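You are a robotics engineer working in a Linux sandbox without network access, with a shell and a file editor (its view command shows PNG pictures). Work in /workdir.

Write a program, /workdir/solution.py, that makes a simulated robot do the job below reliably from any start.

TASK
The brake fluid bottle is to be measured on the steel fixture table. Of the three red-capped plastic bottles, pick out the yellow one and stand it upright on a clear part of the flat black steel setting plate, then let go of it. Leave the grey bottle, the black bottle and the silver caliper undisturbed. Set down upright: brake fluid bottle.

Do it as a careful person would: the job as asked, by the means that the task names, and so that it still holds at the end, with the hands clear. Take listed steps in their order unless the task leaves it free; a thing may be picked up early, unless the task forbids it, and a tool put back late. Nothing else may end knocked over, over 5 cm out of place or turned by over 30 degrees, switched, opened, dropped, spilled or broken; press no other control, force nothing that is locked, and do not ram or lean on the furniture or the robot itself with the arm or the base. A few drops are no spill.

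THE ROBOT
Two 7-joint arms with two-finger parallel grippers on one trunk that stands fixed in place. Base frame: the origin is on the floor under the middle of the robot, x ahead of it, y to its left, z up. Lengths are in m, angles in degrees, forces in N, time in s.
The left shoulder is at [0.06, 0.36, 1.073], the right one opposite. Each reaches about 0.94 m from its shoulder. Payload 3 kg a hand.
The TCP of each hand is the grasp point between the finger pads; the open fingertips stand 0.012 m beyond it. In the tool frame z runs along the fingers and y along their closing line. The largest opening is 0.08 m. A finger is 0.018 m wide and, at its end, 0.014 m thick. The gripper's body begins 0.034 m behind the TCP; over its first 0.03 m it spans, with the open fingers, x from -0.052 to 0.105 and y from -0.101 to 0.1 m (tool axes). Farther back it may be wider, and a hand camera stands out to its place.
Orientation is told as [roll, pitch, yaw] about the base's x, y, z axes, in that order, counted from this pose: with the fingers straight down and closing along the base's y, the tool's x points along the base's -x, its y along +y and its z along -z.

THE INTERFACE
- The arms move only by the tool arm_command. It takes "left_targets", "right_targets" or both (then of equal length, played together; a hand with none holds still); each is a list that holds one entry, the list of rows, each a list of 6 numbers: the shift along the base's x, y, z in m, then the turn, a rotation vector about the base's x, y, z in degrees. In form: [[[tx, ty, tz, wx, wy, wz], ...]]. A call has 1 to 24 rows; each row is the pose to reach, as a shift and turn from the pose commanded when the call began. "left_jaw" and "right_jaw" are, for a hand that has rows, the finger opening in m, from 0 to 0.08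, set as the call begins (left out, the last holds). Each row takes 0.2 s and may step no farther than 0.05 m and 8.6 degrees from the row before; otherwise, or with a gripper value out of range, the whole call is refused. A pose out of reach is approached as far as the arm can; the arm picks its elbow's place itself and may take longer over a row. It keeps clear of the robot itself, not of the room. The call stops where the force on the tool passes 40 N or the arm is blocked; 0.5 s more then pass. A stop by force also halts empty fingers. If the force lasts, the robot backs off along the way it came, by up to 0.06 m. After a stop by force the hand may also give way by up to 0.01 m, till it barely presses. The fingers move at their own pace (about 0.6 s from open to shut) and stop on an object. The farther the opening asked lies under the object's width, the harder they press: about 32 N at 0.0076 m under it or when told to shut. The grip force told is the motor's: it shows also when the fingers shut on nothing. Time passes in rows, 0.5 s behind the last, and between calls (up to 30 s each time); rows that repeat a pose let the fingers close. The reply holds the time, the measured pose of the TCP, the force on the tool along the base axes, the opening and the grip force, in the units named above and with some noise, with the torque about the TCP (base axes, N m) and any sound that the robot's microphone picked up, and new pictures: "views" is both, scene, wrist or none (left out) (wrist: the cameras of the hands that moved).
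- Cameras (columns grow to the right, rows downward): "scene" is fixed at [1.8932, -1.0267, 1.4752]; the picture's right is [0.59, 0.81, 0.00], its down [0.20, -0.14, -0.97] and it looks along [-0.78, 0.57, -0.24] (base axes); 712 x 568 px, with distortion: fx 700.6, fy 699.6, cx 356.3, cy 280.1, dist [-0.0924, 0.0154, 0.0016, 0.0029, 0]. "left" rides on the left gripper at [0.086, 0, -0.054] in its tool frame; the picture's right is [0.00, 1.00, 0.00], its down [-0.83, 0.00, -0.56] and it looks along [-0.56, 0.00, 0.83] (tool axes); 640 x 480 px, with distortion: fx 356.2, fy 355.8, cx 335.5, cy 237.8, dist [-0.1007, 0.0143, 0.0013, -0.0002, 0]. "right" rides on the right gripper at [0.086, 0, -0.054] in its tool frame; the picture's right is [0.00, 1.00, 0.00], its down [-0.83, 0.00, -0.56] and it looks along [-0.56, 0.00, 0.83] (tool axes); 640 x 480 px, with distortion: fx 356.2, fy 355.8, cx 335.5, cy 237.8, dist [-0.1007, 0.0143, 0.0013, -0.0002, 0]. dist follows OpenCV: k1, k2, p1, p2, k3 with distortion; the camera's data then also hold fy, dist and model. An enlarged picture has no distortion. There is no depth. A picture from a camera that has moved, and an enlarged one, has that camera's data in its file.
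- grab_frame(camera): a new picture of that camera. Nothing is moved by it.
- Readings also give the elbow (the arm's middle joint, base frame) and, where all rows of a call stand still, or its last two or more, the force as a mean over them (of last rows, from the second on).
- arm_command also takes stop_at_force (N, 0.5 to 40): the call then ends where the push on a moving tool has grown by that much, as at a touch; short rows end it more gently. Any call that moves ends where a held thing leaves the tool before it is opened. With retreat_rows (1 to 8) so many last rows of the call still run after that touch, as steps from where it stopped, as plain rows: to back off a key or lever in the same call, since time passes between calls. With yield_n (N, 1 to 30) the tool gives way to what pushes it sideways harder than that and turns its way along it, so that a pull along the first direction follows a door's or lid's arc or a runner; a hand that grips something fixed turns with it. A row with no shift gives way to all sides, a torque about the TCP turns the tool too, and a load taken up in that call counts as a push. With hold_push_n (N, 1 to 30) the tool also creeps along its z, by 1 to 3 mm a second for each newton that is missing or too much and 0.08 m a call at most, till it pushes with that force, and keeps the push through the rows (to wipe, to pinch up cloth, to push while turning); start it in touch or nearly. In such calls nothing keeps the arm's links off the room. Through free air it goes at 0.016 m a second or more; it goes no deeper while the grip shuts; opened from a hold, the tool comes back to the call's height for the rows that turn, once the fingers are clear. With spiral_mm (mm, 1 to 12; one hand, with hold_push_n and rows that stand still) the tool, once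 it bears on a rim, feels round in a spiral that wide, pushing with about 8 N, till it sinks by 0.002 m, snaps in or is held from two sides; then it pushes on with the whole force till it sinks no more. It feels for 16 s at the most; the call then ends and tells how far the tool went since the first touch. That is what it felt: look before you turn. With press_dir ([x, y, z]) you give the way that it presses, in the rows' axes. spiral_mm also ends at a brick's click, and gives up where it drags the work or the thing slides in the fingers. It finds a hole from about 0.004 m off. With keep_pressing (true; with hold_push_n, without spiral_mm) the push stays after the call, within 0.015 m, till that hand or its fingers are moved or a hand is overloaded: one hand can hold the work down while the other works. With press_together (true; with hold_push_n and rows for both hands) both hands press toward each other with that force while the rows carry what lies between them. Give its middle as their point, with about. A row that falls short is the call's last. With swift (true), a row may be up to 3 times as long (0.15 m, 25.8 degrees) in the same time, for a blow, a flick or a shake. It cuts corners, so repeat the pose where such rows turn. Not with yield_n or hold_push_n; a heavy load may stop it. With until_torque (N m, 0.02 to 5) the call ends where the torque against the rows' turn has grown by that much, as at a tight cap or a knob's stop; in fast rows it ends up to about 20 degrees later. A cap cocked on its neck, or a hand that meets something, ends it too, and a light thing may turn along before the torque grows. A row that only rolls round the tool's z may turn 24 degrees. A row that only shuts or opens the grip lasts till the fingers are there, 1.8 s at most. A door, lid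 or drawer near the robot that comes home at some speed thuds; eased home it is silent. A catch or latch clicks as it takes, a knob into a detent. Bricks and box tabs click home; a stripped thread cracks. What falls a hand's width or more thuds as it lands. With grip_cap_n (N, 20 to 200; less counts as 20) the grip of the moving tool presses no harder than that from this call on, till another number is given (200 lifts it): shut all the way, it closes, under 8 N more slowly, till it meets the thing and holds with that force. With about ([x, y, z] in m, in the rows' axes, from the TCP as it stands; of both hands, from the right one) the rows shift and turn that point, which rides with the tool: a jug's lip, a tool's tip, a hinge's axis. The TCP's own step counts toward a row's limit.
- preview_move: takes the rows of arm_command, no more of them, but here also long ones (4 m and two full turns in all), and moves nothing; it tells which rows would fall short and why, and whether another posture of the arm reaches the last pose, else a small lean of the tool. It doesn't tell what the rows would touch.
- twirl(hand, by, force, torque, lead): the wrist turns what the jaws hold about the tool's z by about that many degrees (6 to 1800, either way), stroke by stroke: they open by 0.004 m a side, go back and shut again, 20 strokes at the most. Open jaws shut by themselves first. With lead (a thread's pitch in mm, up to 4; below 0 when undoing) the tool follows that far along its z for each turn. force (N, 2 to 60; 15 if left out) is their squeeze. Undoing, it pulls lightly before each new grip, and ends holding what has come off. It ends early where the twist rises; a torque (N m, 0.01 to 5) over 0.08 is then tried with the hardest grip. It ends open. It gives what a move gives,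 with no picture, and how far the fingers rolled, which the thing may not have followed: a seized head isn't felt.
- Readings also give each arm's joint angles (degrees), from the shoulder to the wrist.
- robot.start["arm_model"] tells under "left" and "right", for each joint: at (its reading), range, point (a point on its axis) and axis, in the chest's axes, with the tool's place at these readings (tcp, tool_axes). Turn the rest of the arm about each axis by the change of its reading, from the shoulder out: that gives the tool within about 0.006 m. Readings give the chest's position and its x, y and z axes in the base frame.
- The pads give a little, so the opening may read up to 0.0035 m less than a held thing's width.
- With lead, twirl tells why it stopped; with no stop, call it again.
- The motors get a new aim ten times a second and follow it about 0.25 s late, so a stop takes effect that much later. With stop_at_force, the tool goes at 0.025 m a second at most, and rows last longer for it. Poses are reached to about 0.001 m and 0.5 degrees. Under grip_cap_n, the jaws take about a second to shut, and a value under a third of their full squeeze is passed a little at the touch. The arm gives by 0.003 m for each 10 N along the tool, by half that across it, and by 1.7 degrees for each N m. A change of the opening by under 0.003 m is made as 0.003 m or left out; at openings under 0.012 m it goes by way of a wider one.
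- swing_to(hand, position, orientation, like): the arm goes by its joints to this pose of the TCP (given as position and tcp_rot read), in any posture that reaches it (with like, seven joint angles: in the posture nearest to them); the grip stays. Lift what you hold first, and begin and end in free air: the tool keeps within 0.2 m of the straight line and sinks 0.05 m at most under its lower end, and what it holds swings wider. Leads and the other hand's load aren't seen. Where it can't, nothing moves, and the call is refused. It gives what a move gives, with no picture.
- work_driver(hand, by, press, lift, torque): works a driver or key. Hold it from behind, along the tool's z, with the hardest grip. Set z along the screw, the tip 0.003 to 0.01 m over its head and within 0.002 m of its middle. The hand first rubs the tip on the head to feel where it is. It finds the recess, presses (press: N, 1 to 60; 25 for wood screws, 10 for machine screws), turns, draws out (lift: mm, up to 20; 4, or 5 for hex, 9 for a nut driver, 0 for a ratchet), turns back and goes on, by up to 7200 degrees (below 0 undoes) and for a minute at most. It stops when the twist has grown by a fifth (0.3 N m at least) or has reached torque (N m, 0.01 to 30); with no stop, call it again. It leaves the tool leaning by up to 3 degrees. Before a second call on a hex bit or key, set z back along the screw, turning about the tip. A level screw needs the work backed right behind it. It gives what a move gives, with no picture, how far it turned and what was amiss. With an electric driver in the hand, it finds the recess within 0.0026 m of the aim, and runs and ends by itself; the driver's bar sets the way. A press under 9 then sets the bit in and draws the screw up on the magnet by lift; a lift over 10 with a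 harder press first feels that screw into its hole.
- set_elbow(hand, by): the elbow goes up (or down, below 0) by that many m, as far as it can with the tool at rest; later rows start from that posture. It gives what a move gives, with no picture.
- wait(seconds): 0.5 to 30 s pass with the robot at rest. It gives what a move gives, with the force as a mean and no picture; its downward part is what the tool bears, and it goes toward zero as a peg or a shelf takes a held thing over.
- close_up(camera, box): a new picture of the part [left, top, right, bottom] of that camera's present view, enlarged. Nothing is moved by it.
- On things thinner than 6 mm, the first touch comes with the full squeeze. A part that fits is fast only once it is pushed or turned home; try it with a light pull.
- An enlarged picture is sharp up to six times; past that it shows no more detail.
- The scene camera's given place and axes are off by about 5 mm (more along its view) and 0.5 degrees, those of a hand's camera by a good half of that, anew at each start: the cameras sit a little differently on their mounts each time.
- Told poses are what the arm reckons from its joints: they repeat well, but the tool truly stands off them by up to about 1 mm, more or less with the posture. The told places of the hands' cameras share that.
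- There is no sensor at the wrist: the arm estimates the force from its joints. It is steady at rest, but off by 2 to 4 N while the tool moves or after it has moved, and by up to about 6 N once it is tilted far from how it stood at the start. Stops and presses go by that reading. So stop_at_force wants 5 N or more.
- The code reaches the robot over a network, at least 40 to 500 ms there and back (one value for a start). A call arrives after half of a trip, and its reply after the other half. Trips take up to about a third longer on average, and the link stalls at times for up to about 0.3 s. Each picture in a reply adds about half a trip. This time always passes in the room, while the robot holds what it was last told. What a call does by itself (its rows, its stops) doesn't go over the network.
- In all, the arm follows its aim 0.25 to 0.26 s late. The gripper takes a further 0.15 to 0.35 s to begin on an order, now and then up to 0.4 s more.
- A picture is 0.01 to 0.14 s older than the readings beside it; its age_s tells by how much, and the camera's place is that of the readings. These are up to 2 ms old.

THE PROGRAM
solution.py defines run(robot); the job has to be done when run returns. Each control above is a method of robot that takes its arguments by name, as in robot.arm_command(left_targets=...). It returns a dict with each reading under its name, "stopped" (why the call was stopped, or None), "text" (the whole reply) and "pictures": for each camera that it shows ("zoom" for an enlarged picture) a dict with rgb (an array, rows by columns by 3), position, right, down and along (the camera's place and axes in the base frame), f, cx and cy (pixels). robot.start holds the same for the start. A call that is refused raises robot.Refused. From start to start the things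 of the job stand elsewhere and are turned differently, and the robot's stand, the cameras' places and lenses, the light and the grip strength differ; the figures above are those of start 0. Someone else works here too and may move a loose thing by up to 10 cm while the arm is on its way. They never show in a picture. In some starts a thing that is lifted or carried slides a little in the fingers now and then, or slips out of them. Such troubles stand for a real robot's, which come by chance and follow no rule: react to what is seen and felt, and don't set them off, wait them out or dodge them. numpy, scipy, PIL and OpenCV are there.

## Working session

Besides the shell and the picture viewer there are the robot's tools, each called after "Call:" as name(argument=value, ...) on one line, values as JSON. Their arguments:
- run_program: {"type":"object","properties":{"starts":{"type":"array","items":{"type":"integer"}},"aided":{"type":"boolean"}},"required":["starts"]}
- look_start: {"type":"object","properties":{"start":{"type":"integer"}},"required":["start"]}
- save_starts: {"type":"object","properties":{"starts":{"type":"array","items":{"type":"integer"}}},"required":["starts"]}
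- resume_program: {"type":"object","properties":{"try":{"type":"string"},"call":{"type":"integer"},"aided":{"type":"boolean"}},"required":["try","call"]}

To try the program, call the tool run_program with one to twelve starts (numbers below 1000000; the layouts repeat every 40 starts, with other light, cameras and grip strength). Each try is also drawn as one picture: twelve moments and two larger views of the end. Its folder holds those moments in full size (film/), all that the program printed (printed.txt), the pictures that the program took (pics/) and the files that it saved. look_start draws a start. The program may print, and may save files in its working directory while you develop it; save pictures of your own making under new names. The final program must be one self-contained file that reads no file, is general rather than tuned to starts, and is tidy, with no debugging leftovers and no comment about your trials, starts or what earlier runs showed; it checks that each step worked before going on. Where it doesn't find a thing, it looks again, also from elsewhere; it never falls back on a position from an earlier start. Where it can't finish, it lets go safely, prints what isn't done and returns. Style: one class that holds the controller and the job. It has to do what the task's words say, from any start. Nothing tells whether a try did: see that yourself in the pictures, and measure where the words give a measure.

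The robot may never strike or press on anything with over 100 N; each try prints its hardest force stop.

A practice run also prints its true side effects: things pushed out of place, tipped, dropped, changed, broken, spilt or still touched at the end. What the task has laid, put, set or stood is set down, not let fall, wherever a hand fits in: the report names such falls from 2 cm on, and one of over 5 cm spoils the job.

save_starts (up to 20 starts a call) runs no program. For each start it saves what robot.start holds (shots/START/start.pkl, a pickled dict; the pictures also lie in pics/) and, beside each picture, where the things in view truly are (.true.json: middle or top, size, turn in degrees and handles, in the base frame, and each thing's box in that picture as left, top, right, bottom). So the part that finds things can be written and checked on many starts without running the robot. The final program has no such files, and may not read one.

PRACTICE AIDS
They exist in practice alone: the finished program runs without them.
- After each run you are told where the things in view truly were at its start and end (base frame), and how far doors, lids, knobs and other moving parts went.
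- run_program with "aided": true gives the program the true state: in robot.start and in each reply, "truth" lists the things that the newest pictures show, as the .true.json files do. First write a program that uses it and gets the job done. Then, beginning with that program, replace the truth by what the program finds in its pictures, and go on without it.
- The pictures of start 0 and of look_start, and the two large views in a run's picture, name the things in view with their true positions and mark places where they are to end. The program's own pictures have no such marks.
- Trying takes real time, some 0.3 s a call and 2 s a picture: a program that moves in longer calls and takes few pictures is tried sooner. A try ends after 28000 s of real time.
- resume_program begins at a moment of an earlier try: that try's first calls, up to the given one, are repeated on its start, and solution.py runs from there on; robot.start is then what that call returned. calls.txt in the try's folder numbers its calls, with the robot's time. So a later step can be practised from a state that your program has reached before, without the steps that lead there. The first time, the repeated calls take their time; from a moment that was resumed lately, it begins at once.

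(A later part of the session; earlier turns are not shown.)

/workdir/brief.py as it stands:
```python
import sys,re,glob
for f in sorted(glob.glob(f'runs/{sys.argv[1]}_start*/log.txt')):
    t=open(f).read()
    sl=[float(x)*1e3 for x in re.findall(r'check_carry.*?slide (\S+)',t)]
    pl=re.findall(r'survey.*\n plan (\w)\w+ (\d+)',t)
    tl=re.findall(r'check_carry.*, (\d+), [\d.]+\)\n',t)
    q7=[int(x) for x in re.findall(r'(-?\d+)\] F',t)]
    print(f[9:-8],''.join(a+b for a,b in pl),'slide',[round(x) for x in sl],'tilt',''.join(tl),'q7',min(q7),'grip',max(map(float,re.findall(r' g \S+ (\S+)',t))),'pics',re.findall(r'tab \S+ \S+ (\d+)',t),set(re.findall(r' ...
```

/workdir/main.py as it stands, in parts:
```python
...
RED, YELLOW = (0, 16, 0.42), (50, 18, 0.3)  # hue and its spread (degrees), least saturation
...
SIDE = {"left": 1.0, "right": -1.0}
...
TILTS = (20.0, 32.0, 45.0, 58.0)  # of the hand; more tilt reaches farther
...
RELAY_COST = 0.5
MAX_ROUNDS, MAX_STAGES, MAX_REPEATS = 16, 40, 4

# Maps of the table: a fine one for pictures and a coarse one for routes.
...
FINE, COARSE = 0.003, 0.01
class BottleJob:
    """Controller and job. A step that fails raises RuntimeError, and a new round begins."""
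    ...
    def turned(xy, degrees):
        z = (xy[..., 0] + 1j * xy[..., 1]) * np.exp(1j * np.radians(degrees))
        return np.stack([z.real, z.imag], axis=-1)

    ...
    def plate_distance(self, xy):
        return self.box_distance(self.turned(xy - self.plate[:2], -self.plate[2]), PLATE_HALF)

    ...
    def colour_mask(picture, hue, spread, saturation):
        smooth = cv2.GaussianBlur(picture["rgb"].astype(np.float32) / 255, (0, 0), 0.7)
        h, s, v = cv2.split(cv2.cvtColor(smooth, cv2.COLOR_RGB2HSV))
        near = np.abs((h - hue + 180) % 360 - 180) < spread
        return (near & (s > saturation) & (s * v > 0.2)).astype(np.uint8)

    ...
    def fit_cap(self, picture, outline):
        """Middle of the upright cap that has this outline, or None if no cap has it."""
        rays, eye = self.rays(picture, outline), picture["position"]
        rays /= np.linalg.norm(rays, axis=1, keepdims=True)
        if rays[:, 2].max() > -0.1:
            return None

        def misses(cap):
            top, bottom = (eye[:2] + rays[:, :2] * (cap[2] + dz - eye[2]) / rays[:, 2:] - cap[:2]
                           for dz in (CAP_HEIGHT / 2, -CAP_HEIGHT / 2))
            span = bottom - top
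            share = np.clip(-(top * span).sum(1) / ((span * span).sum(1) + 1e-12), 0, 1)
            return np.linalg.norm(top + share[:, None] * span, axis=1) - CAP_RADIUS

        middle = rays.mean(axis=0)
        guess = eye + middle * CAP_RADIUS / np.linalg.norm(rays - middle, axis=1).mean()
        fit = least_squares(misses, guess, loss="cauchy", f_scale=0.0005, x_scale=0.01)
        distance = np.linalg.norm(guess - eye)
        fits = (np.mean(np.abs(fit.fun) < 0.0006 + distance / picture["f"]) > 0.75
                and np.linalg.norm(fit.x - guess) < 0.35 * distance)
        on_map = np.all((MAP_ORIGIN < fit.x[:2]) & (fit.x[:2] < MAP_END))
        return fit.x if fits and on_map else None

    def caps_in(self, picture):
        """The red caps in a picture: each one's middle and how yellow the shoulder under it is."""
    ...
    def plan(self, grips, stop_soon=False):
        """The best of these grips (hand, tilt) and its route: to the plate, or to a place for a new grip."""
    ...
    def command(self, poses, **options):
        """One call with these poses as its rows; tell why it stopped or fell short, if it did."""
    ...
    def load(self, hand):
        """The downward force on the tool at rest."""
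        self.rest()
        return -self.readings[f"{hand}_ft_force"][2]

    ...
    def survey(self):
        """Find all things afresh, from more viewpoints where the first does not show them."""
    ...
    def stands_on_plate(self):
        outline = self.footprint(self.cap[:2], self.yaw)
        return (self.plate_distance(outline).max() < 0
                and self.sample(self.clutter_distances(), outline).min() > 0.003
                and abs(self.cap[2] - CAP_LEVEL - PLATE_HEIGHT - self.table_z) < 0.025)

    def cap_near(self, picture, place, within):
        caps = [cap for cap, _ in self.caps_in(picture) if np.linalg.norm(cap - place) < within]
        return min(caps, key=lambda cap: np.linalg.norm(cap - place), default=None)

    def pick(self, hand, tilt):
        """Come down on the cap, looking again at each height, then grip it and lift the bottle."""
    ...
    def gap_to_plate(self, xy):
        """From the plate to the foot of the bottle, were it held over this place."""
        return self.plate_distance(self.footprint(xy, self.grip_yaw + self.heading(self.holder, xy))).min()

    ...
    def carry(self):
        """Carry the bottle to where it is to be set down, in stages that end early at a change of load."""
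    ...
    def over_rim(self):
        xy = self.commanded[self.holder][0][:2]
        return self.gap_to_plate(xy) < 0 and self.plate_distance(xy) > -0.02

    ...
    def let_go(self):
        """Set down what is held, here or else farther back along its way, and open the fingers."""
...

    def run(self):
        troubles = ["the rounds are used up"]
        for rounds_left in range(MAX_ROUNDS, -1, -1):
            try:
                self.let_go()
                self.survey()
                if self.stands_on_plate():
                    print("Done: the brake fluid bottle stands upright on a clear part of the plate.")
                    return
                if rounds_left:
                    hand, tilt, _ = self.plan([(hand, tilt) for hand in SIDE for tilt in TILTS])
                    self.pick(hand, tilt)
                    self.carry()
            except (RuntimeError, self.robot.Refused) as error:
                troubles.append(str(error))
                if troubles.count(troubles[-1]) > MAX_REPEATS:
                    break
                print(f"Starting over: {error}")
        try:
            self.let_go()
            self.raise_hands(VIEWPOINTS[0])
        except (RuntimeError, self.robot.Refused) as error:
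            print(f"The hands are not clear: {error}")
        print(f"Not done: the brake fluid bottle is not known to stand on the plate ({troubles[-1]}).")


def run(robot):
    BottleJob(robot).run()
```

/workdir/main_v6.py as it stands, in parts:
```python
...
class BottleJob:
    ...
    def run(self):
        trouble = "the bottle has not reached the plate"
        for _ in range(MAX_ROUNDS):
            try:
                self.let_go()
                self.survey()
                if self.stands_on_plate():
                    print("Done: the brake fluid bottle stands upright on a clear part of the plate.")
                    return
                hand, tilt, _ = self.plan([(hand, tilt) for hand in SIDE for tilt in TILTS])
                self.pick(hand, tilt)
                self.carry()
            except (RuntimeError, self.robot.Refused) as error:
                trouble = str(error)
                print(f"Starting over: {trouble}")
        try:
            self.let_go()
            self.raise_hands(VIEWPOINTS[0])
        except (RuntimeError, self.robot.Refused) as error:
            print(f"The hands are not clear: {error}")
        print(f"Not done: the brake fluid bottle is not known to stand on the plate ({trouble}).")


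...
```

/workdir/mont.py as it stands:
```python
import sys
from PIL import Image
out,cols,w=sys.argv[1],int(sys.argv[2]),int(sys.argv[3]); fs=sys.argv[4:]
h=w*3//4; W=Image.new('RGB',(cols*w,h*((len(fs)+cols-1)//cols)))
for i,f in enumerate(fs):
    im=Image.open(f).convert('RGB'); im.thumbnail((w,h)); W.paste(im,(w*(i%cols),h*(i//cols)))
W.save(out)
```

```bash
cd /workdir && cat > t6.py <<'E'
import pickle,glob,sys,numpy as np,cv2
from PIL import Image
from main import *
J=BottleJob.__new__(BottleJob); n=0
for f in sorted(glob.glob(sys.argv[1]+'/looks.pkl')):
    L=pickle.load(open(f,'rb'))
    for h,p,R,tr in L:
        if R[h+'_finger_gap']<0.06 and tr:
            pos=np.array(R[h+'_position']); d=pos[2]-tr[0][2]-0.104+0.003
            if d>0.005:
                print(f[5:-10],h,round(d,3),[np.round(c-pos,3).tolist() for c,_ in J.caps_in(p) if np.linalg.norm(c-pos)<0.08],np.round(np.array(tr[0])+[0,0,.104]-pos,3))
                Image.fromarray(p['rgb']).save(f'/tmp/s{n:02d}.png'); n+=1
E
rm -f /tmp/s??.png; python t6.py 'runs/008_*'; python mont.py m.png 4 400 /tmp/s??.png
```

```text
008_start11 left 0.016 [[0.005, 0.001, -0.012]] [ 0.004  0.003 -0.013]
008_start19 left 0.02 [[0.0, -0.001, -0.017]] [-0.     0.001 -0.017]
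008_start19 right 0.016 [] [-0.     0.    -0.013]
008_start19 right 0.02 [] [ 0.001 -0.001 -0.016]
008_start46 left 0.014 [[0.0, -0.0, -0.012]] [ 0.    -0.002 -0.011]
008_start46 right 0.02 [] [ 0.     0.002 -0.016]
008_start46 right 0.016 [] [-0.001  0.001 -0.013]
008_start56 left 0.014 [[-0.007, -0.002, -0.016]] [-0.001 -0.006 -0.011]
```

View /workdir/m.png

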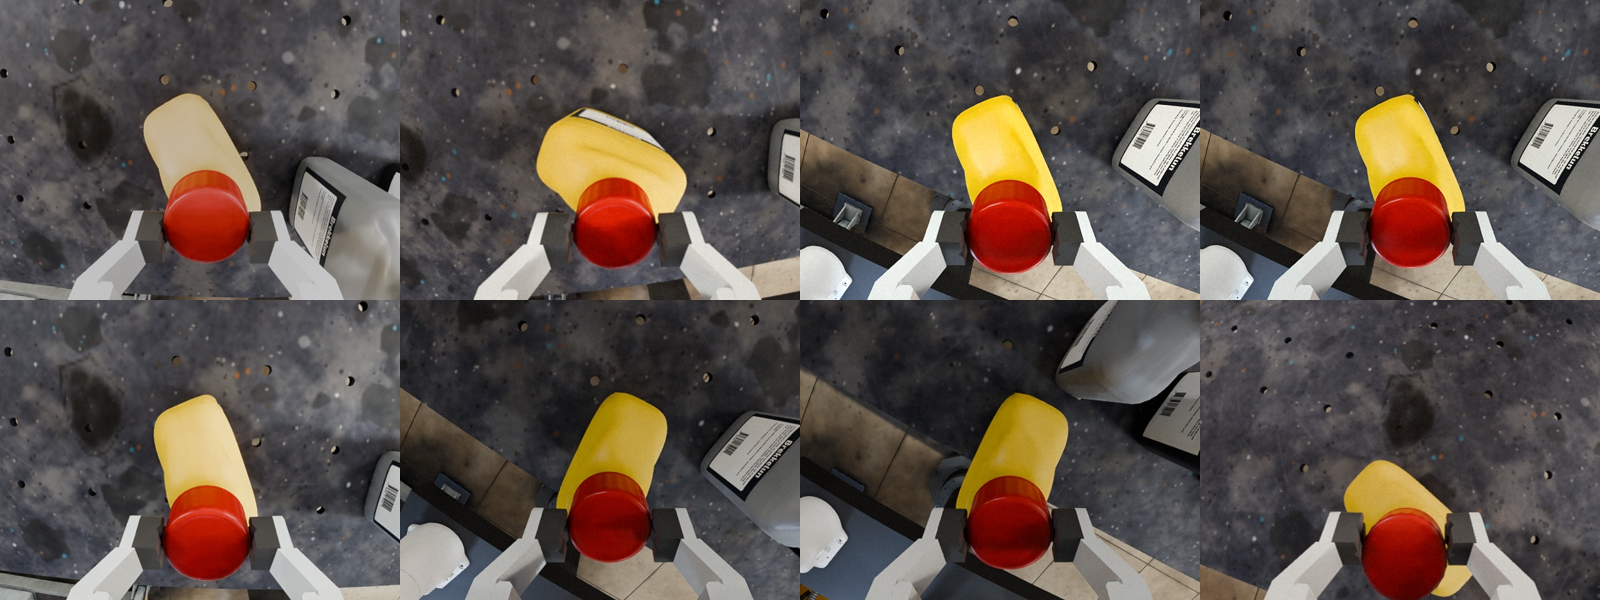

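```bash
cd /workdir && cat > t7.py <<'E'
import pickle,glob,sys,numpy as np,cv2
from PIL import Image
from main import *
J=BottleJob.__new__(BottleJob); n=0
orig=J.fit_cap; outl=[]
def fc(p,o): outl.append(o); return orig(p,o)
J.fit_cap=fc
for f in sorted(glob.glob(sys.argv[1]+'/looks.pkl')):
    L=pickle.load(open(f,'rb'))
    for h,p,R,tr in L:
        if not tr or len(tr)<4: continue
        pos=np.array(R[h+'_position']); c=np.array(tr[0])+[0,0,.104]
        if np.linalg.norm(pos-c)>0.1: continue
        outl.clear()
        if J.cap_near(p,c,0.06) is None:
            im=p['rgb'].copy(); red=J.colour_mask(p,*RED)
            im[(red-cv2.erode(red,np.ones((3,3))))>0]=(0,255,255)
            for o in outl: im[o[:,1],o[:,0]]=(0,255,0)
            print(f,h)
            Image.fromarray(im[240:480,170:490]).resize((640,480),0).save(f'/tmp/s{n:02d}.png'); n+=1
E
rm -f /tmp/s??.png; python t7.py 'runs/00[678]_*'; python mont.py m.png 2 640 /tmp/s??.png
```

```text
runs/008_start19/looks.pkl right
runs/008_start19/looks.pkl right
runs/008_start46/looks.pkl right
runs/008_start46/looks.pkl right
```

View /workdir/m.png

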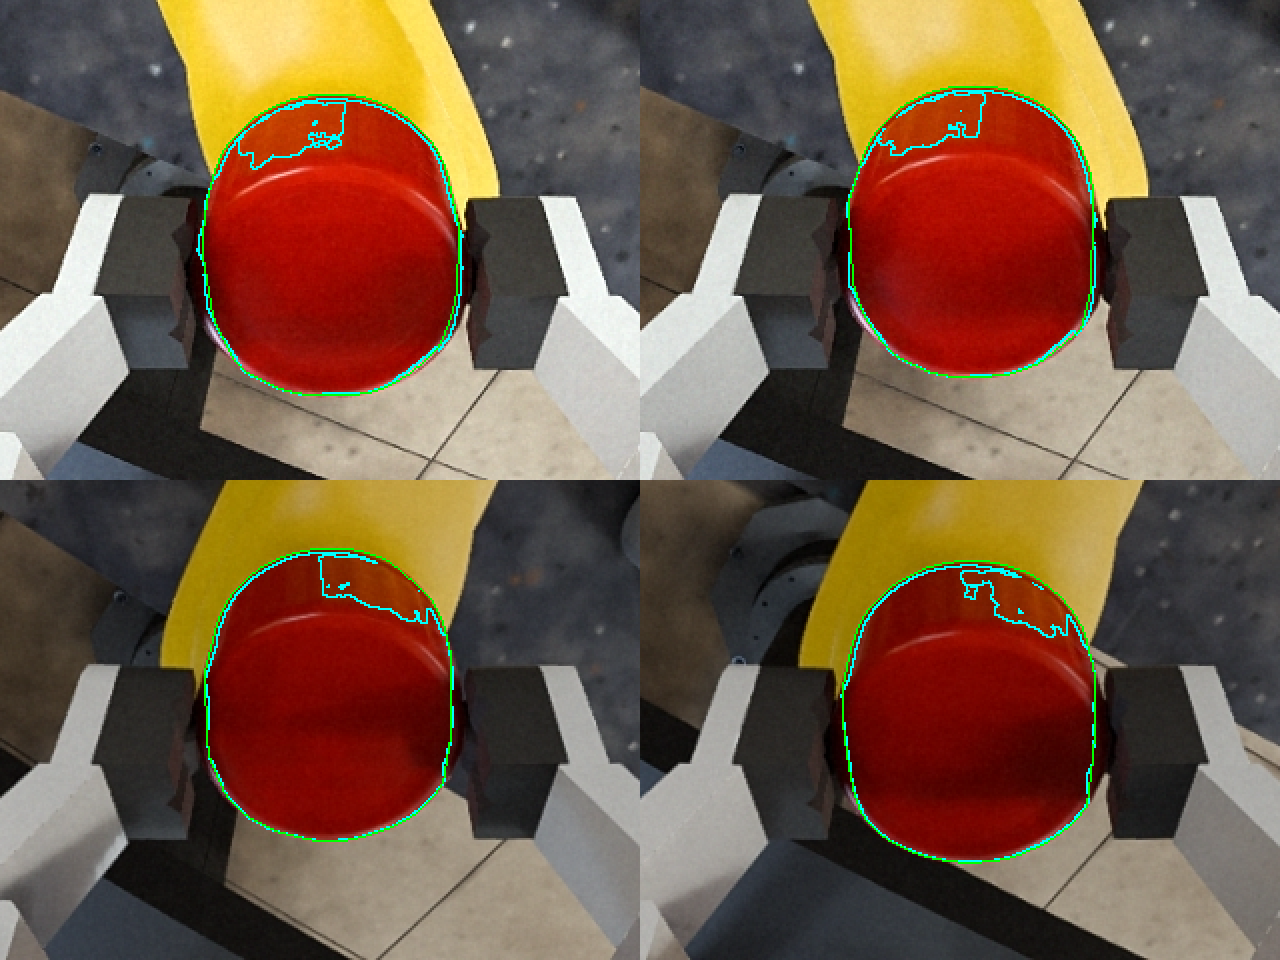

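```bash
cd /workdir && python - <<'E'
s=open('main.py').read()
def rep(a,b):
    global s
    assert s.count(a)==1,(s.count(a),a)
    s=s.replace(a,b)
rep("""        fits = (np.mean(np.abs(fit.fun) < 0.0006 + distance / picture["f"]) > 0.75
                and np.linalg.norm(fit.x - guess) < 0.35 * distance)
""","""        tolerance = max(0.0006 + distance / picture["f"], 0.0018)
        fits = np.mean(np.abs(fit.fun) < tolerance) > 0.75 and np.linalg.norm(fit.x - guess) < 0.35 * distance
""")
i=s.index("    def run(self):"); j=s.index("        try:\n            self.let_go()\n            self.raise_hands")
s=s[:i]+'''    def run(self):
        trouble, setbacks = "the rounds are used up", 0
        for rounds_left in range(MAX_ROUNDS, -1, -1):
            try:
                self.let_go()
                self.survey()
                if self.stands_on_plate():
                    print("Done: the brake fluid bottle stands upright on a clear part of the plate.")
                    return
                if rounds_left:
                    hand, tilt, _ = self.plan([(hand, tilt) for hand in SIDE for tilt in TILTS])
                    self.pick(hand, tilt)
                    setbacks = 0
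                    self.carry()
            except (RuntimeError, self.robot.Refused) as error:
                trouble, setbacks = str(error), setbacks + 1
                if setbacks > MAX_SETBACKS:
                    break
                print(f"Starting over: {trouble}")
'''+s[j:]
rep("({troubles[-1]})","({trouble})")
rep("MAX_ROUNDS, MAX_STAGES, MAX_REPEATS = 16, 40, 4\n","MAX_ROUNDS, MAX_STAGES = 24, 40\nMAX_SETBACKS = 4  # failed rounds in a row\n")
open('main.py','w').write(s)
E
cat > t8.py <<'E'
import pickle,glob,sys,numpy as np,cv2
from main import *
J=BottleJob.__new__(BottleJob); E=[];miss=0; extra=0
for f in sorted(glob.glob(sys.argv[1]+'/looks.pkl')):
    L=pickle.load(open(f,'rb'))
    for h,p,R,tr in L:
        if not tr or len(tr)<4: continue
        pos=np.array(R[h+'_position']); c=np.array(tr[0])+[0,0,.104]
        cs=J.caps_in(p)
        bad=[np.round(k,2) for k,_ in cs if abs(k[2]-1.12)>0.06]
        if bad or len(cs)>3: print(f[5:-10],h,len(cs),bad); 
        if np.linalg.norm(pos-c)>0.1 or tr[2]>1: continue
        k=J.cap_near(p,c,0.06)
        if k is None: miss+=1
        else: E.append(k-c)
E=np.array(E)*1e3; print(len(E),miss,E.mean(0),E.std(0),np.abs(E).max(0))
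E
python t8.py 'runs/00[678]_*'
```

```text
006_start50 right 3 [array([ 0.67, -0.32,  0.97])]
006_start52 right 3 [array([0.69, 0.47, 1.04])]
385 0 [-0.02801857  0.0318337  -0.78336184] [0.73293125 0.74794539 0.86496182] [2.55544761 2.38954207 3.40577717]
```

```bash
cd /workdir && for f in runs/00[5678]_*/log.txt; do echo -n "${f:5:-8} "; grep -m1 '^survey' $f | grep -o '(\[[^]]*\]' | tr '\n' ' '; grep -m1 '^pick' $f | grep -o '(\[[^]]*\]'; done | awk '{print $1,$2,$3,$5,$6}' | sort -t t -k3 -n | tr -d '([' | paste - - 
cat > inject.py <<'E'


_move = BottleJob.move
def _m(self, routes, step=0.04, **o):
    if o.get('stop_at_force') == 5: o = {}; step = 0.01
    return _move(self, routes, step, **o)
BottleJob.move = _m
STAGE_LENGTH = 0.09
_cc = BottleJob.check_carry
def _c(self):
    _cc(self)
    if self.over_rim() and not getattr(self, 'injected', 0):
        self.injected = 1
        raise RuntimeError('TEST abort over the rim')
BottleJob.check_carry = _c
E
cat main.py inject.py devtail.py > solution.py
```

```text
008_start6 0.778, 0.359, 0.778, 0.359,	008_start11 0.791, 0.298, 0.791, 0.298,
008_start17 0.809, 0.294, 0.809, 0.294,	008_start19 0.81, 0.168, 0.81, 0.167,
005_start40 0.631, 0.34, 0.631, 0.34,	005_start41 0.894, 0.177, 0.894, 0.179,
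005_start42 0.744, 0.37, 0.744, 0.371,	005_start43 0.805, 0.285, 0.805, 0.285,
005_start44 0.56, 0.44, 0.56, 0.439,	005_start45 0.52, 0.031, 0.519, 0.032,
006_start45 0.52, 0.031, 0.52, 0.031,	006_start46 0.778, 0.359, 0.778, 0.359,
007_start46 0.778, 0.359, 0.778, 0.359,	008_start46 0.778, 0.359, 0.778, 0.359,
006_start47 0.769, 0.108, 0.769, 0.108,	006_start48 0.891, 0.386, 0.891, 0.386,
006_start49 0.741, 0.045, 0.741, 0.045,	006_start50 0.792, 0.092, 0.792, 0.092,
006_start51 0.791, 0.298, 0.791, 0.298,	006_start52 0.658, 0.389, 0.658, 0.389,
006_start53 0.786, 0.112, 0.786, 0.112,	006_start54 0.706, 0.43, 0.706, 0.43,
006_start55 0.682, 0.567, 0.682, 0.567,	008_start56 0.636, 0.458, 0.636, 0.458,
008_start57 0.809, 0.294, 0.809, 0.294,	006_start58 0.618, 0.074, 0.618, 0.074,
008_start59 0.81, 0.168, 0.81, 0.168,	008_start80 0.631, 0.34, 0.631, 0.34,
008_start81 0.894, 0.177, 0.894, 0.177,	008_start82 0.744, 0.37, 0.744, 0.37,
008_start83 0.805, 0.285, 0.805, 0.285,	
```

Call:
run_program(starts=[46,11,56], aided=true)

```text
start 46: the program ran to its end; ended at 223 s after 137 calls; force stops 0; side effects: none; picture: runs/009_start46/film.png
truly, at the start (base frame, m): brake fluid bottle middle [0.778, 0.359, 1.011], turned -153.0 degrees; steel setting plate middle [0.767, -0.381, 0.909], turned -4.0 degrees; lid middle [0.7, 0.041, 1.115], turned 0.0 degrees; lid middle [0.7, -0.099, 1.115], turned 0.0 degrees; lid middle [0.778, 0.359, 1.115], turned -153.0 degrees; motor oil bottle middle [0.7, 0.041, 1.011], turned 0.0 degrees; motor oil bottle middle [0.7, -0.099, 1.011], turned 0.0 degrees; caliper slide middle [0.751, -0.447, 0.923], slid to 0.0 (shut 0.0, open 0.14); vernier caliper middle [0.853, -0.4, 0.92], turned 29.0 degrees
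truly, at the end (base frame, m): brake fluid bottle middle [0.761, -0.31, 1.029], turned 151.0 degrees; steel setting plate middle [0.767, -0.381, 0.909], turned -4.0 degrees
truly, parts that move: caliper slide slides from 0 (shut) to 140 (open) mm: 0 at the start, 0 to 0 on the way, 0 at the end
Starting over: TEST abort over the rim
Starting over: stopped in row 8 (right hand): the held thing left the tool; the commanded pose is now the measured one
Done: the brake fluid bottle stands upright on a clear part of the plate.

start 11: the program ran to its end; ended at 253 s after 145 calls; force stops 0; side effects: none; picture: runs/009_start11/film.png
truly, at the start (base frame, m): brake fluid bottle middle [0.791, 0.298, 1.011], turned -146.0 degrees; steel setting plate middle [0.767, -0.271, 0.909], turned -4.0 degrees; lid middle [0.7, 0.152, 1.115], turned 0.0 degrees; lid middle [0.7, 0.012, 1.115], turned 0.0 degrees; caliper slide middle [0.751, -0.337, 0.923], slid to 0.0 (shut 0.0, open 0.14); lid middle [0.791, 0.298, 1.115], turned -146.0 degrees; vernier caliper middle [0.853, -0.29, 0.92], turned 29.0 degrees; motor oil bottle middle [0.7, 0.152, 1.011], turned 0.0 degrees; motor oil bottle middle [0.7, 0.012, 1.011], turned 0.0 degrees
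truly, at the end (base frame, m): brake fluid bottle middle [0.759, -0.199, 1.029], turned 159.0 degrees; steel setting plate middle [0.767, -0.271, 0.909], turned -4.0 degrees
truly, parts that move: caliper slide slides from 0 (shut) to 140 (open) mm: 0 at the start, 0 to 0 on the way, 0 at the end
The bottle has slid 18 mm in the fingers; setting it down.
Starting over: TEST abort over the rim
Done: the brake fluid bottle stands upright on a clear part of the plate.

start 56: the program ran to its end; ended at 142 s after 93 calls; force stops 0; side effects: none; picture: runs/009_start56/film.png
truly, at the start (base frame, m): brake fluid bottle middle [0.636, 0.458, 1.011], turned 62.0 degrees; steel setting plate middle [0.657, -0.323, 0.909], turned -4.0 degrees; lid middle [0.59, 0.1, 1.115], turned 0.0 degrees; lid middle [0.59, -0.04, 1.115], turned 0.0 degrees; lid middle [0.636, 0.458, 1.115], turned 62.0 degrees; motor oil bottle middle [0.59, 0.1, 1.011], turned 0.0 degrees; motor oil bottle middle [0.59, -0.04, 1.011], turned 0.0 degrees; vernier caliper middle [0.743, -0.342, 0.92], turned 29.0 degrees; caliper slide middle [0.641, -0.389, 0.923], slid to 0.0 (shut 0.0, open 0.14)
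truly, at the end (base frame, m): brake fluid bottle middle [0.649, -0.261, 1.029], turned 10.0 degrees; steel setting plate middle [0.657, -0.323, 0.909], turned -4.0 degrees
truly, parts that move: caliper slide slides from 0 (shut) to 140 (open) mm: 0 at the start, 0 to 0 on the way, 0 at the end
Starting over: TEST abort over the rim
Done: the brake fluid bottle stands upright on a clear part of the plate.
```

```bash
cd /workdir && python brief.py 009; for s in 46 11 ; do echo == $s; sed -e 's/plate \[.*clut//' -e 's/\[[-0-9, ]*\] F/F/' -e 's/(.* hand): //' runs/009_start$s/log.txt | grep -E -B5 -A10 'RAISED|check_carry.*slide 0.0[12]' | cut -c1-130; done
```

```text
start11 l20l20r32r20 slide [0, 18, 0, 0, 0, 0, 0, 0, 0, 0, 0, 0, 0, -1, 0, 0, 0] tilt 101122001112200001 q7 -180 grip 40.4 pics ['2', '14', '28', '48', '64'] {'RAISED TEST abort over the rim ([0.595, -0.175, 1.044], 169.0, 2, 0.931)'}
start46 l20r20r20r20 slide [0, 0, 0, 0, 0, 0, 0, 0, 1, 0, 0, 0, 0, 0, 0, 0] tilt 00000000101110110 q7 -181 grip 22.5 pics ['2', '18', '40', '46', '60'] {'RAISED TEST abort over the rim ([0.641, -0.27, 1.044], 155.0, 1, 0.932)', 'RAISED stopped in row 8 (right hand): the held thing left the tool; the commanded pose'}
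start56 l45r20 slide [0, 0, 0, 0, 0, 0, 0, 0, 0, 0, 0, 1, 1] tilt 00000000110000 q7 -174 grip 40.5 pics ['2', '28', '42'] {'RAISED TEST abort over the rim ([0.689, -0.17, 1.045], 16.0, 1, 0.933)'}
== 46
   wait -0.9 -7.4
check_carry cap [0.59, -0.264, 1.147] -22.208 slide -0.0  919 ([0.591, -0.263, 1.044], 156.0, 1, 0.932)
 plan right 20.0 [0.76, -0.31] {'stop_soon': np.False_}
   mv r 124.9 8 [0.6399, -0.2701, 1.1454] F [1.5, -0.7, -7.2] g 0.0388 21.4  
   wait -2.4 -7.2
check_carry RAISED TEST abort over the rim ([0.641, -0.27, 1.044], 155.0, 1, 0.932)
   mv r 129.8 11 [0.5902, -0.2638, 1.1453] F [3.4, -1.4, -7.7] g 0.0388 21.6  
   wait -2.1 -7.2
   mv r 133.8 18 [0.5902, -0.2645, 1.126] F [2.4, 0.2, -8.8] g 0.0388 22.1 stopped in row 11 the force on the tool changed by as m
   mv r 135.1 3 [0.5902, -0.2642, 1.1235] F [1.8, 0.4, -5.2] g 0.0388 21.8  
   wait -0.4 -5.2
   mv r 138.5 9 [0.5903, -0.2643, 1.113] F [2.1, -0.3, -6.7] g 0.0388 22.2 stopped in row 8 the force on the tool changed by as mu
   mv r 139.8 3 [0.59, -0.2641, 1.1131] F [3.4, 0.2, 0.1] g 0.0388 22.4  
   wait 0.6 1.8
   mv r 143.9 5 [0.5896, -0.2638, 1.1132] F [2.9, -0.4, 1.7] g 0.0796 0.0  
   mv l 147.5 15 [0.4194, 0.2598, 1.5601] F [1.3, 2.9, -0.4] g 0.0799 0.0  
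--
   mv r 154.5 13 [0.5942, -0.2629, 1.1709] F [1.4, 2.2, 0.9] g 0.0796 0.0  
   mv r 156.4 5 [0.5911, -0.2633, 1.1455] F [2.7, -1.1, 2.8] g 0.0796 0.0  
   mv r 159.2 9 [0.591, -0.2635, 1.1116] F [2.5, -0.1, 4.3] g 0.0796 0.0  
   mv r 161.9 5 [0.5911, -0.2636, 1.1119] F [3.1, -0.7, 3.5] g 0.0388 21.2  
   mv r 164.2 8 [0.591, -0.2631, 1.1451] F [2.7, -0.9, 0.3] g 0.0 17.0 stopped in row 8 the held thing left the tool; the commande
pick RAISED stopped in row 8 the held thing left the tool; the commanded pose is now the measured one ([0.591, -0.263, 1.012], 156
   mv r 166.6 5 [0.591, -0.2631, 1.1449] F [2.3, -1.3, 1.4] g 0.0799 0.0  
   mv l 170.1 14 [0.4194, 0.2597, 1.5601] F [1.3, -1.3, -0.5] g 0.0799 0.1  
   mv r 170.1 14 [0.4203, -0.2599, 1.5602] F [3.3, -1.1, 1.8] g 0.0799 0.1  
survey cap [0.593, -0.259, 1.113] 156.0 slide 0.0  973 tab 0.898 0.486 46 ([0.59, -0.259, 1.011], 157.0, 0, 0.9)
 plan right 20.0 [0.76, -0.31] 
   mv r 176.8 13 [0.5934, -0.2591, 1.1699] F [0.8, -1.2, 3.9] g 0.0799 0.1  
   mv r 178.8 5 [0.5903, -0.2596, 1.1453] F [2.6, -1.6, 3.2] g 0.0799 0.0  
   mv r 181.5 9 [0.5909, -0.259, 1.1112] F [1.3, 1.2, 3.0] g 0.0799 0.0  
   mv r 184.1 5 [0.5908, -0.2591, 1.111] F [1.2, 1.1, 3.3] g 0.0388 22.2  
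   mv r 186.6 8 [0.5906, -0.2593, 1.1449] F [2.0, -2.3, -6.7] g 0.0388 21.8  
== 11
 plan left 20.0 [0.59, 0.26] {'stop_soon': np.False_}
   mv l 32.6 9 [0.7302, 0.3203, 1.1314] F [-0.2, 0.0, 3.8] g 0.0384 39.8  
   wait 4.1 0.5
   mv l 36.9 7 [0.7532, 0.3104, 1.1293] F [-0.3, 2.4, 2.1] g 0.0384 39.5  
   wait 2.2 1.2
check_carry cap [0.753, 0.309, 1.116] 30.663 slide 0.018  991 ([0.766, 0.31, 1.012], -146.0, 0, 0.9)
 plan left 20.0 [0.753, 0.309] {'stop_soon': np.True_}
   wait 2.0 1.1
   mv l 43.7 11 [0.7543, 0.3095, 1.1294] F [-1.2, 1.9, -0.1] g 0.0384 39.5 stopped in row 4 the force on the tool changed by as mu
   mv l 45.1 3 [0.7544, 0.3095, 1.1294] F [-1.1, 3.0, 4.9] g 0.0384 39.9  
   wait 4.4 1.2
   mv l 49.1 5 [0.7543, 0.3087, 1.1292] F [-1.6, 1.5, -0.2] g 0.08 0.1  
   mv l 53.3 17 [0.4185, 0.2594, 1.5602] F [-1.5, -1.7, -0.4] g 0.08 0.0  
   mv r 53.3 17 [0.4203, -0.2603, 1.5595] F [0.6, 1.8, 0.6] g 0.08 0.0  
survey cap [0.767, 0.311, 1.114] 33.0 slide 0.018  1009 tab 0.9 0.48 14 ([0.766, 0.311, 1.012], -146.0, 0, 0.9)
 plan left 20.0 [0.59, 0.26] 
--
   wait 0.4 -8.4
check_carry cap [0.554, -0.1, 1.135] 2.704 slide -0.0  895 ([0.558, -0.1, 1.032], 178.0, 2, 0.919)
 plan right 32.0 [0.76, -0.2] {'stop_soon': np.False_}
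   mv r 168.6 11 [0.5908, -0.1745, 1.1425] F [-1.2, 1.9, -9.1] g 0.039 39.6  
   wait 0.4 -9.3
check_carry RAISED TEST abort over the rim ([0.595, -0.175, 1.044], 169.0, 2, 0.931)
   mv r 175.2 17 [0.5542, -0.1003, 1.1295] F [0.6, 0.2, -9.0] g 0.0387 40.2  
   wait -0.5 -9.1
   mv r 179.4 13 [0.5543, -0.1, 1.111] F [0.8, 0.3, -6.1] g 0.0387 39.6 stopped in row 11 the force on the tool changed by as much
   mv r 180.8 3 [0.5541, -0.1004, 1.111] F [2.2, 0.5, 2.0] g 0.0387 40.1  
   wait -0.9 3.9
   mv r 185.9 5 [0.5543, -0.1005, 1.111] F [0.9, 1.1, 1.0] g 0.08 0.1  
   mv l 189.6 15 [0.4197, 0.2598, 1.5602] F [-3.2, 0.6, -0.5] g 0.0797 0.1  
   mv r 189.6 15 [0.4192, -0.2602, 1.5603] F [1.7, 2.3, 0.0] g 0.08 0.2  
survey cap [0.563, -0.1, 1.112] 177.0 slide -0.0  994 tab 0.9 0.48 48 ([0.563, -0.101, 1.011], 175.0, 0, 0.9)
 plan right 20.0 [0.75, -0.2] 
```

```bash
cd /workdir && cat > inject.py <<'E'


_move = BottleJob.move
def _m(self, routes, step=0.04, **o):
    if o.get('stop_at_force') == 5 and not getattr(self, 'injected', 0):
        h = self.holder; ps = routes[h]
        for i, (p, r) in enumerate(ps):
            if i and self.plate_distance(p[:2]) < 0.02:
                _move(self, {h: ps[:i + 1]}, step)
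                self.injected = 1
                print('TEST slip at rim', round(float(self.plate_distance(p[:2])), 3), round(float(self.gap_to_plate(p[:2])), 3))
                self.command({h: [self.commanded[h]]}, **{h + '_jaw': 0.044})
                self.command({h: [self.commanded[h]]}, **{h + '_jaw': 0.0})
                return 'test'
    return _move(self, routes, step, **o)
BottleJob.move = _m
_sv = BottleJob.survey
def _s(self):
    _sv(self)
    if not getattr(self, 'shifted_once', 0):
        self.shifted_once = 1
        rng = np.random.default_rng(int(self.robot.start['left_position'][0] * 1e4))
        k = rng.integers(4); d = self.turned(np.array([rng.uniform(0.05, 0.1), 0]), rng.uniform(0, 360))
        print('TEST belief shift', ['target', 'other', 'plate', 'caliper'][k], d.round(3))
        if k == 0: self.cap[:2] += d
        if k == 1: self.others[0][:2] += d
        if k == 2: self.plate[:2] += d
        if k >= 2: self.clutter = np.roll(self.clutter, tuple((d / FINE).astype(int)), (0, 1))
BottleJob.survey = _s
E
cat main.py inject.py devtail.py > solution.py
```

```text
(no output)
```

Call:
run_program(starts=[80,82,83,57,47,49,52,55], aided=true)

```text
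start 80: the program ran to its end; ended at 158 s after 112 calls; force stops 0; side effects: motor oil tipped; motor oil tipped; motor oil was pushed out of place; picture: runs/010_start80/film.png
truly, at the start (base frame, m): brake fluid bottle middle [0.631, 0.34, 1.011], turned 45.0 degrees; steel setting plate middle [0.659, -0.323, 0.909], turned -4.0 degrees; lid middle [0.591, 0.1, 1.115], turned 0.0 degrees; lid middle [0.631, 0.34, 1.115], turned 45.0 degrees; lid middle [0.591, -0.04, 1.115], turned 0.0 degrees; motor oil bottle middle [0.591, 0.1, 1.011], turned 0.0 degrees; motor oil bottle middle [0.591, -0.04, 1.011], turned 0.0 degrees; vernier caliper middle [0.745, -0.342, 0.92], turned 29.0 degrees; caliper slide middle [0.643, -0.389, 0.923], slid to 0.0 (shut 0.0, open 0.14)
truly, at the end (base frame, m): brake fluid bottle middle [0.701, -0.039, 0.929], turned 9.0 degrees; steel setting plate middle [0.659, -0.323, 0.909], turned -4.0 degrees
truly, parts that move: caliper slide slides from 0 (shut) to 140 (open) mm: 0 at the start, 0 to 0 on the way, 0 at the end
TEST belief shift plate [-0.048  0.05 ]
TEST slip at rim 0.016 -0.018
The bottle has slid 16 mm in the fingers; setting it down.
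Starting over: no upright yellow bottle is to be seen
Starting over: no upright yellow bottle is to be seen
Starting over: no upright yellow bottle is to be seen
Starting over: no upright yellow bottle is to be seen
Not done: the brake fluid bottle is not known to stand on the plate (no upright yellow bottle is to be seen).

start 82: the program ran to its end; ended at 202 s after 140 calls; force stops 0; side effects: motor oil tipped; motor oil was dropped, not set down; picture: runs/010_start82/film.png
truly, at the start (base frame, m): brake fluid bottle middle [0.744, 0.37, 1.011], turned 55.0 degrees; steel setting plate middle [0.767, -0.235, 0.909], turned -4.0 degrees; lid middle [0.7, 0.048, 1.115], turned 0.0 degrees; motor oil bottle middle [0.7, 0.048, 1.011], turned 0.0 degrees; caliper slide middle [0.751, -0.301, 0.923], slid to 0.0 (shut 0.0, open 0.14); vernier caliper middle [0.853, -0.254, 0.92], turned 29.0 degrees; lid middle [0.7, 0.188, 1.115], turned 0.0 degrees
truly, at the end (base frame, m): brake fluid bottle middle [0.415, 0.062, 0.058], turned -74.0 degrees; steel setting plate middle [0.767, -0.235, 0.909], turned -4.0 degrees
truly, parts that move: caliper slide slides from 0 (shut) to 140 (open) mm: 0 at the start, 0 to 0 on the way, 0 at the end
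TEST belief shift plate [-0.029 -0.061]
The bottle has slid 17 mm in the fingers; setting it down.
The bottle has slid 18 mm in the fingers; setting it down.
TEST slip at rim 0.011 -0.041
Starting over: the bottle has slipped from the fingers
Starting over: no upright yellow bottle is to be seen
Starting over: no upright yellow bottle is to be seen
Starting over: no upright yellow bottle is to be seen
Not done: the brake fluid bottle is not known to stand on the plate (no upright yellow bottle is to be seen).

start 83: the program ran to its end; ended at 320 s after 248 calls; force stops 0; side effects: none; picture: runs/010_start83/film.png
truly, at the start (base frame, m): brake fluid bottle middle [0.805, 0.285, 1.011], turned -16.0 degrees; steel setting plate middle [0.655, -0.273, 0.909], turned -4.0 degrees; lid middle [0.588, 0.15, 1.115], turned 0.0 degrees; lid middle [0.588, 0.01, 1.115], turned 0.0 degrees; motor oil bottle middle [0.588, 0.15, 1.011], turned 0.0 degrees; motor oil bottle middle [0.588, 0.01, 1.011], turned 0.0 degrees; lid middle [0.805, 0.285, 1.115], turned -16.0 degrees; caliper slide middle [0.639, -0.339, 0.923], slid to 0.0 (shut 0.0, open 0.14); vernier caliper middle [0.741, -0.292, 0.92], turned 29.0 degrees
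truly, at the end (base frame, m): brake fluid bottle middle [0.643, -0.201, 1.029], turned -43.0 degrees; steel setting plate middle [0.655, -0.273, 0.909], turned -4.0 degrees
truly, parts that move: caliper slide slides from 0 (shut) to 140 (open) mm: 0 at the start, 0 to 0 on the way, 0 at the end
TEST belief shift caliper [ 0.057 -0.023]
TEST slip at rim 0.012 -0.039
Starting over: the bottle makes no headway
Done: the brake fluid bottle stands upright on a clear part of the plate.

start 57: the program ran to its end; ended at 337 s after 254 calls; force stops 0; side effects: none; picture: runs/010_start57/film.png
truly, at the start (base frame, m): brake fluid bottle middle [0.809, 0.294, 1.011], turned 135.0 degrees; steel setting plate middle [0.717, -0.244, 0.909], turned -4.0 degrees; lid middle [0.65, 0.179, 1.115], turned 0.0 degrees; motor oil bottle middle [0.65, 0.179, 1.011], turned 0.0 degrees; lid middle [0.65, 0.039, 1.115], turned 0.0 degrees; lid middle [0.809, 0.294, 1.115], turned 135.0 degrees; motor oil bottle middle [0.65, 0.039, 1.011], turned 0.0 degrees; caliper slide middle [0.701, -0.31, 0.923], slid to 0.0 (shut 0.0, open 0.14); vernier caliper middle [0.803, -0.263, 0.92], turned 29.0 degrees
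truly, at the end (base frame, m): brake fluid bottle middle [0.676, -0.191, 1.029], turned 103.0 degrees; steel setting plate middle [0.717, -0.244, 0.909], turned -4.0 degrees
truly, parts that move: caliper slide slides from 0 (shut) to 140 (open) mm: 0 at the start, 0 to 0 on the way, 0 at the end; fixture power switch turns from 0 (shut) to 90 (open) degrees: 0 at the start, 0 to 0 on the way, 0 at the end; fixture test button slides from 0 (shut) to 5 (open) mm: -0 at the start, -0 to -0 on the way, -0 at the end; arbor press lever turns from 0 (shut) to 85 (open) degrees: -0 at the start, -0 to -0 on the way, -0 at the end
TEST belief shift plate [-0.074 -0.001]
TEST slip at rim 0.011 -0.048
Starting over: the bottle makes no headway
Done: the brake fluid bottle stands upright on a clear part of the plate.

start 47: the program ran to its end; ended at 352 s after 249 calls; force stops 0; side effects: none; picture: runs/010_start47/film.png
truly, at the start (base frame, m): brake fluid bottle middle [0.769, 0.108, 1.011], turned 75.0 degrees; steel setting plate middle [0.717, -0.398, 0.909], turned -4.0 degrees; lid middle [0.65, 0.025, 1.115], turned 0.0 degrees; lid middle [0.769, 0.108, 1.115], turned 75.0 degrees; motor oil bottle middle [0.65, 0.025, 1.011], turned 0.0 degrees; lid middle [0.65, -0.115, 1.115], turned 0.0 degrees; motor oil bottle middle [0.65, -0.115, 1.011], turned 0.0 degrees; caliper slide middle [0.701, -0.464, 0.923], slid to 0.0 (shut 0.0, open 0.14); vernier caliper middle [0.803, -0.417, 0.92], turned 29.0 degrees
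truly, at the end (base frame, m): brake fluid bottle middle [0.7, -0.339, 1.029], turned 45.0 degrees; steel setting plate middle [0.717, -0.398, 0.909], turned -4.0 degrees
truly, parts that move: caliper slide slides from 0 (shut) to 140 (open) mm: 0 at the start, 0 to 0 on the way, 0 at the end
TEST belief shift caliper [ 0.054 -0.001]
TEST slip at rim 0.014 -0.042
Starting over: the bottle makes no headway
Done: the brake fluid bottle stands upright on a clear part of the plate.

start 49: the program ran to its end; ended at 147 s after 70 calls; force stops 0; side effects: none; picture: runs/010_start49/film.png
truly, at the start (base frame, m): brake fluid bottle middle [0.741, 0.045, 1.011], turned 120.0 degrees; steel setting plate middle [0.817, -0.543, 0.909], turned -4.0 degrees; lid middle [0.75, -0.26, 1.115], turned 0.0 degrees; lid middle [0.741, 0.045, 1.115], turned 120.0 degrees; lid middle [0.75, -0.12, 1.115], turned 0.0 degrees; motor oil bottle middle [0.75, -0.26, 1.011], turned 0.0 degrees; motor oil bottle middle [0.75, -0.12, 1.011], turned 0.0 degrees
truly, at the end (base frame, m): brake fluid bottle middle [0.774, -0.49, 1.029], turned 83.0 degrees; steel setting plate middle [0.817, -0.543, 0.909], turned -4.0 degrees
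truly, parts that move: caliper slide slides from 0 (shut) to 140 (open) mm: 0 at the start, 0 to 0 on the way, 0 at the end
TEST belief shift plate [-0.06   0.049]
TEST slip at rim 0.014 -0.015
Starting over: the bottle has slipped from the fingers
Done: the brake fluid bottle stands upright on a clear part of the plate.

start 52: the program ran to its end; ended at 141 s after 75 calls; force stops 0; side effects: none; picture: runs/010_start52/film.png
truly, at the start (base frame, m): brake fluid bottle middle [0.658, 0.389, 1.011], turned -147.0 degrees; steel setting plate middle [0.602, -0.273, 0.909], turned -4.0 degrees; lid middle [0.658, 0.389, 1.115], turned -147.0 degrees; lid middle [0.534, 0.15, 1.115], turned 0.0 degrees; lid middle [0.534, 0.01, 1.115], turned 0.0 degrees; vernier caliper middle [0.688, -0.292, 0.92], turned 29.0 degrees; caliper slide middle [0.586, -0.339, 0.923], slid to 0.0 (shut 0.0, open 0.14); motor oil bottle middle [0.534, 0.01, 1.011], turned 0.0 degrees; motor oil bottle middle [0.534, 0.15, 1.011], turned 0.0 degrees
truly, at the end (base frame, m): brake fluid bottle middle [0.592, -0.199, 1.029], turned 166.0 degrees; steel setting plate middle [0.602, -0.273, 0.909], turned -4.0 degrees
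truly, parts that move: caliper slide slides from 0 (shut) to 140 (open) mm: 0 at the start, 0 to 0 on the way, 0 at the end
TEST belief shift target [ 0.057 -0.056]
Starting over: the bottle is no longer where it was seen
TEST slip at rim 0.019 -0.012
Starting over: the bottle has slipped from the fingers
Done: the brake fluid bottle stands upright on a clear part of the plate.

start 55: the program ran to its end; ended at 145 s after 92 calls; force stops 0; side effects: motor oil tipped; motor oil was dropped, not set down; picture: runs/010_start55/film.png
truly, at the start (base frame, m): brake fluid bottle middle [0.682, 0.567, 1.011], turned -142.0 degrees; steel setting plate middle [0.817, -0.146, 0.909], turned -4.0 degrees; lid middle [0.682, 0.567, 1.115], turned -142.0 degrees; lid middle [0.75, 0.277, 1.115], turned 0.0 degrees; motor oil bottle middle [0.75, 0.277, 1.011], turned 0.0 degrees; lid middle [0.75, 0.137, 1.115], turned 0.0 degrees; motor oil bottle middle [0.75, 0.137, 1.011], turned 0.0 degrees
truly, at the end (base frame, m): brake fluid bottle middle [0.782, 0.081, 0.029], turned 77.0 degrees; steel setting plate middle [0.817, -0.146, 0.909], turned -4.0 degrees
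truly, parts that move: caliper slide slides from 0 (shut) to 140 (open) mm: 0 at the start, 0 to 0 on the way, 0 at the end
TEST belief shift plate [0.051 0.066]
TEST slip at rim 0.015 -0.044
Starting over: the bottle has slipped from the fingers
Starting over: no upright yellow bottle is to be seen
Starting over: no upright yellow bottle is to be seen
Starting over: no upright yellow bottle is to be seen
Not done: the brake fluid bottle is not known to stand on the plate (no upright yellow bottle is to be seen).
```

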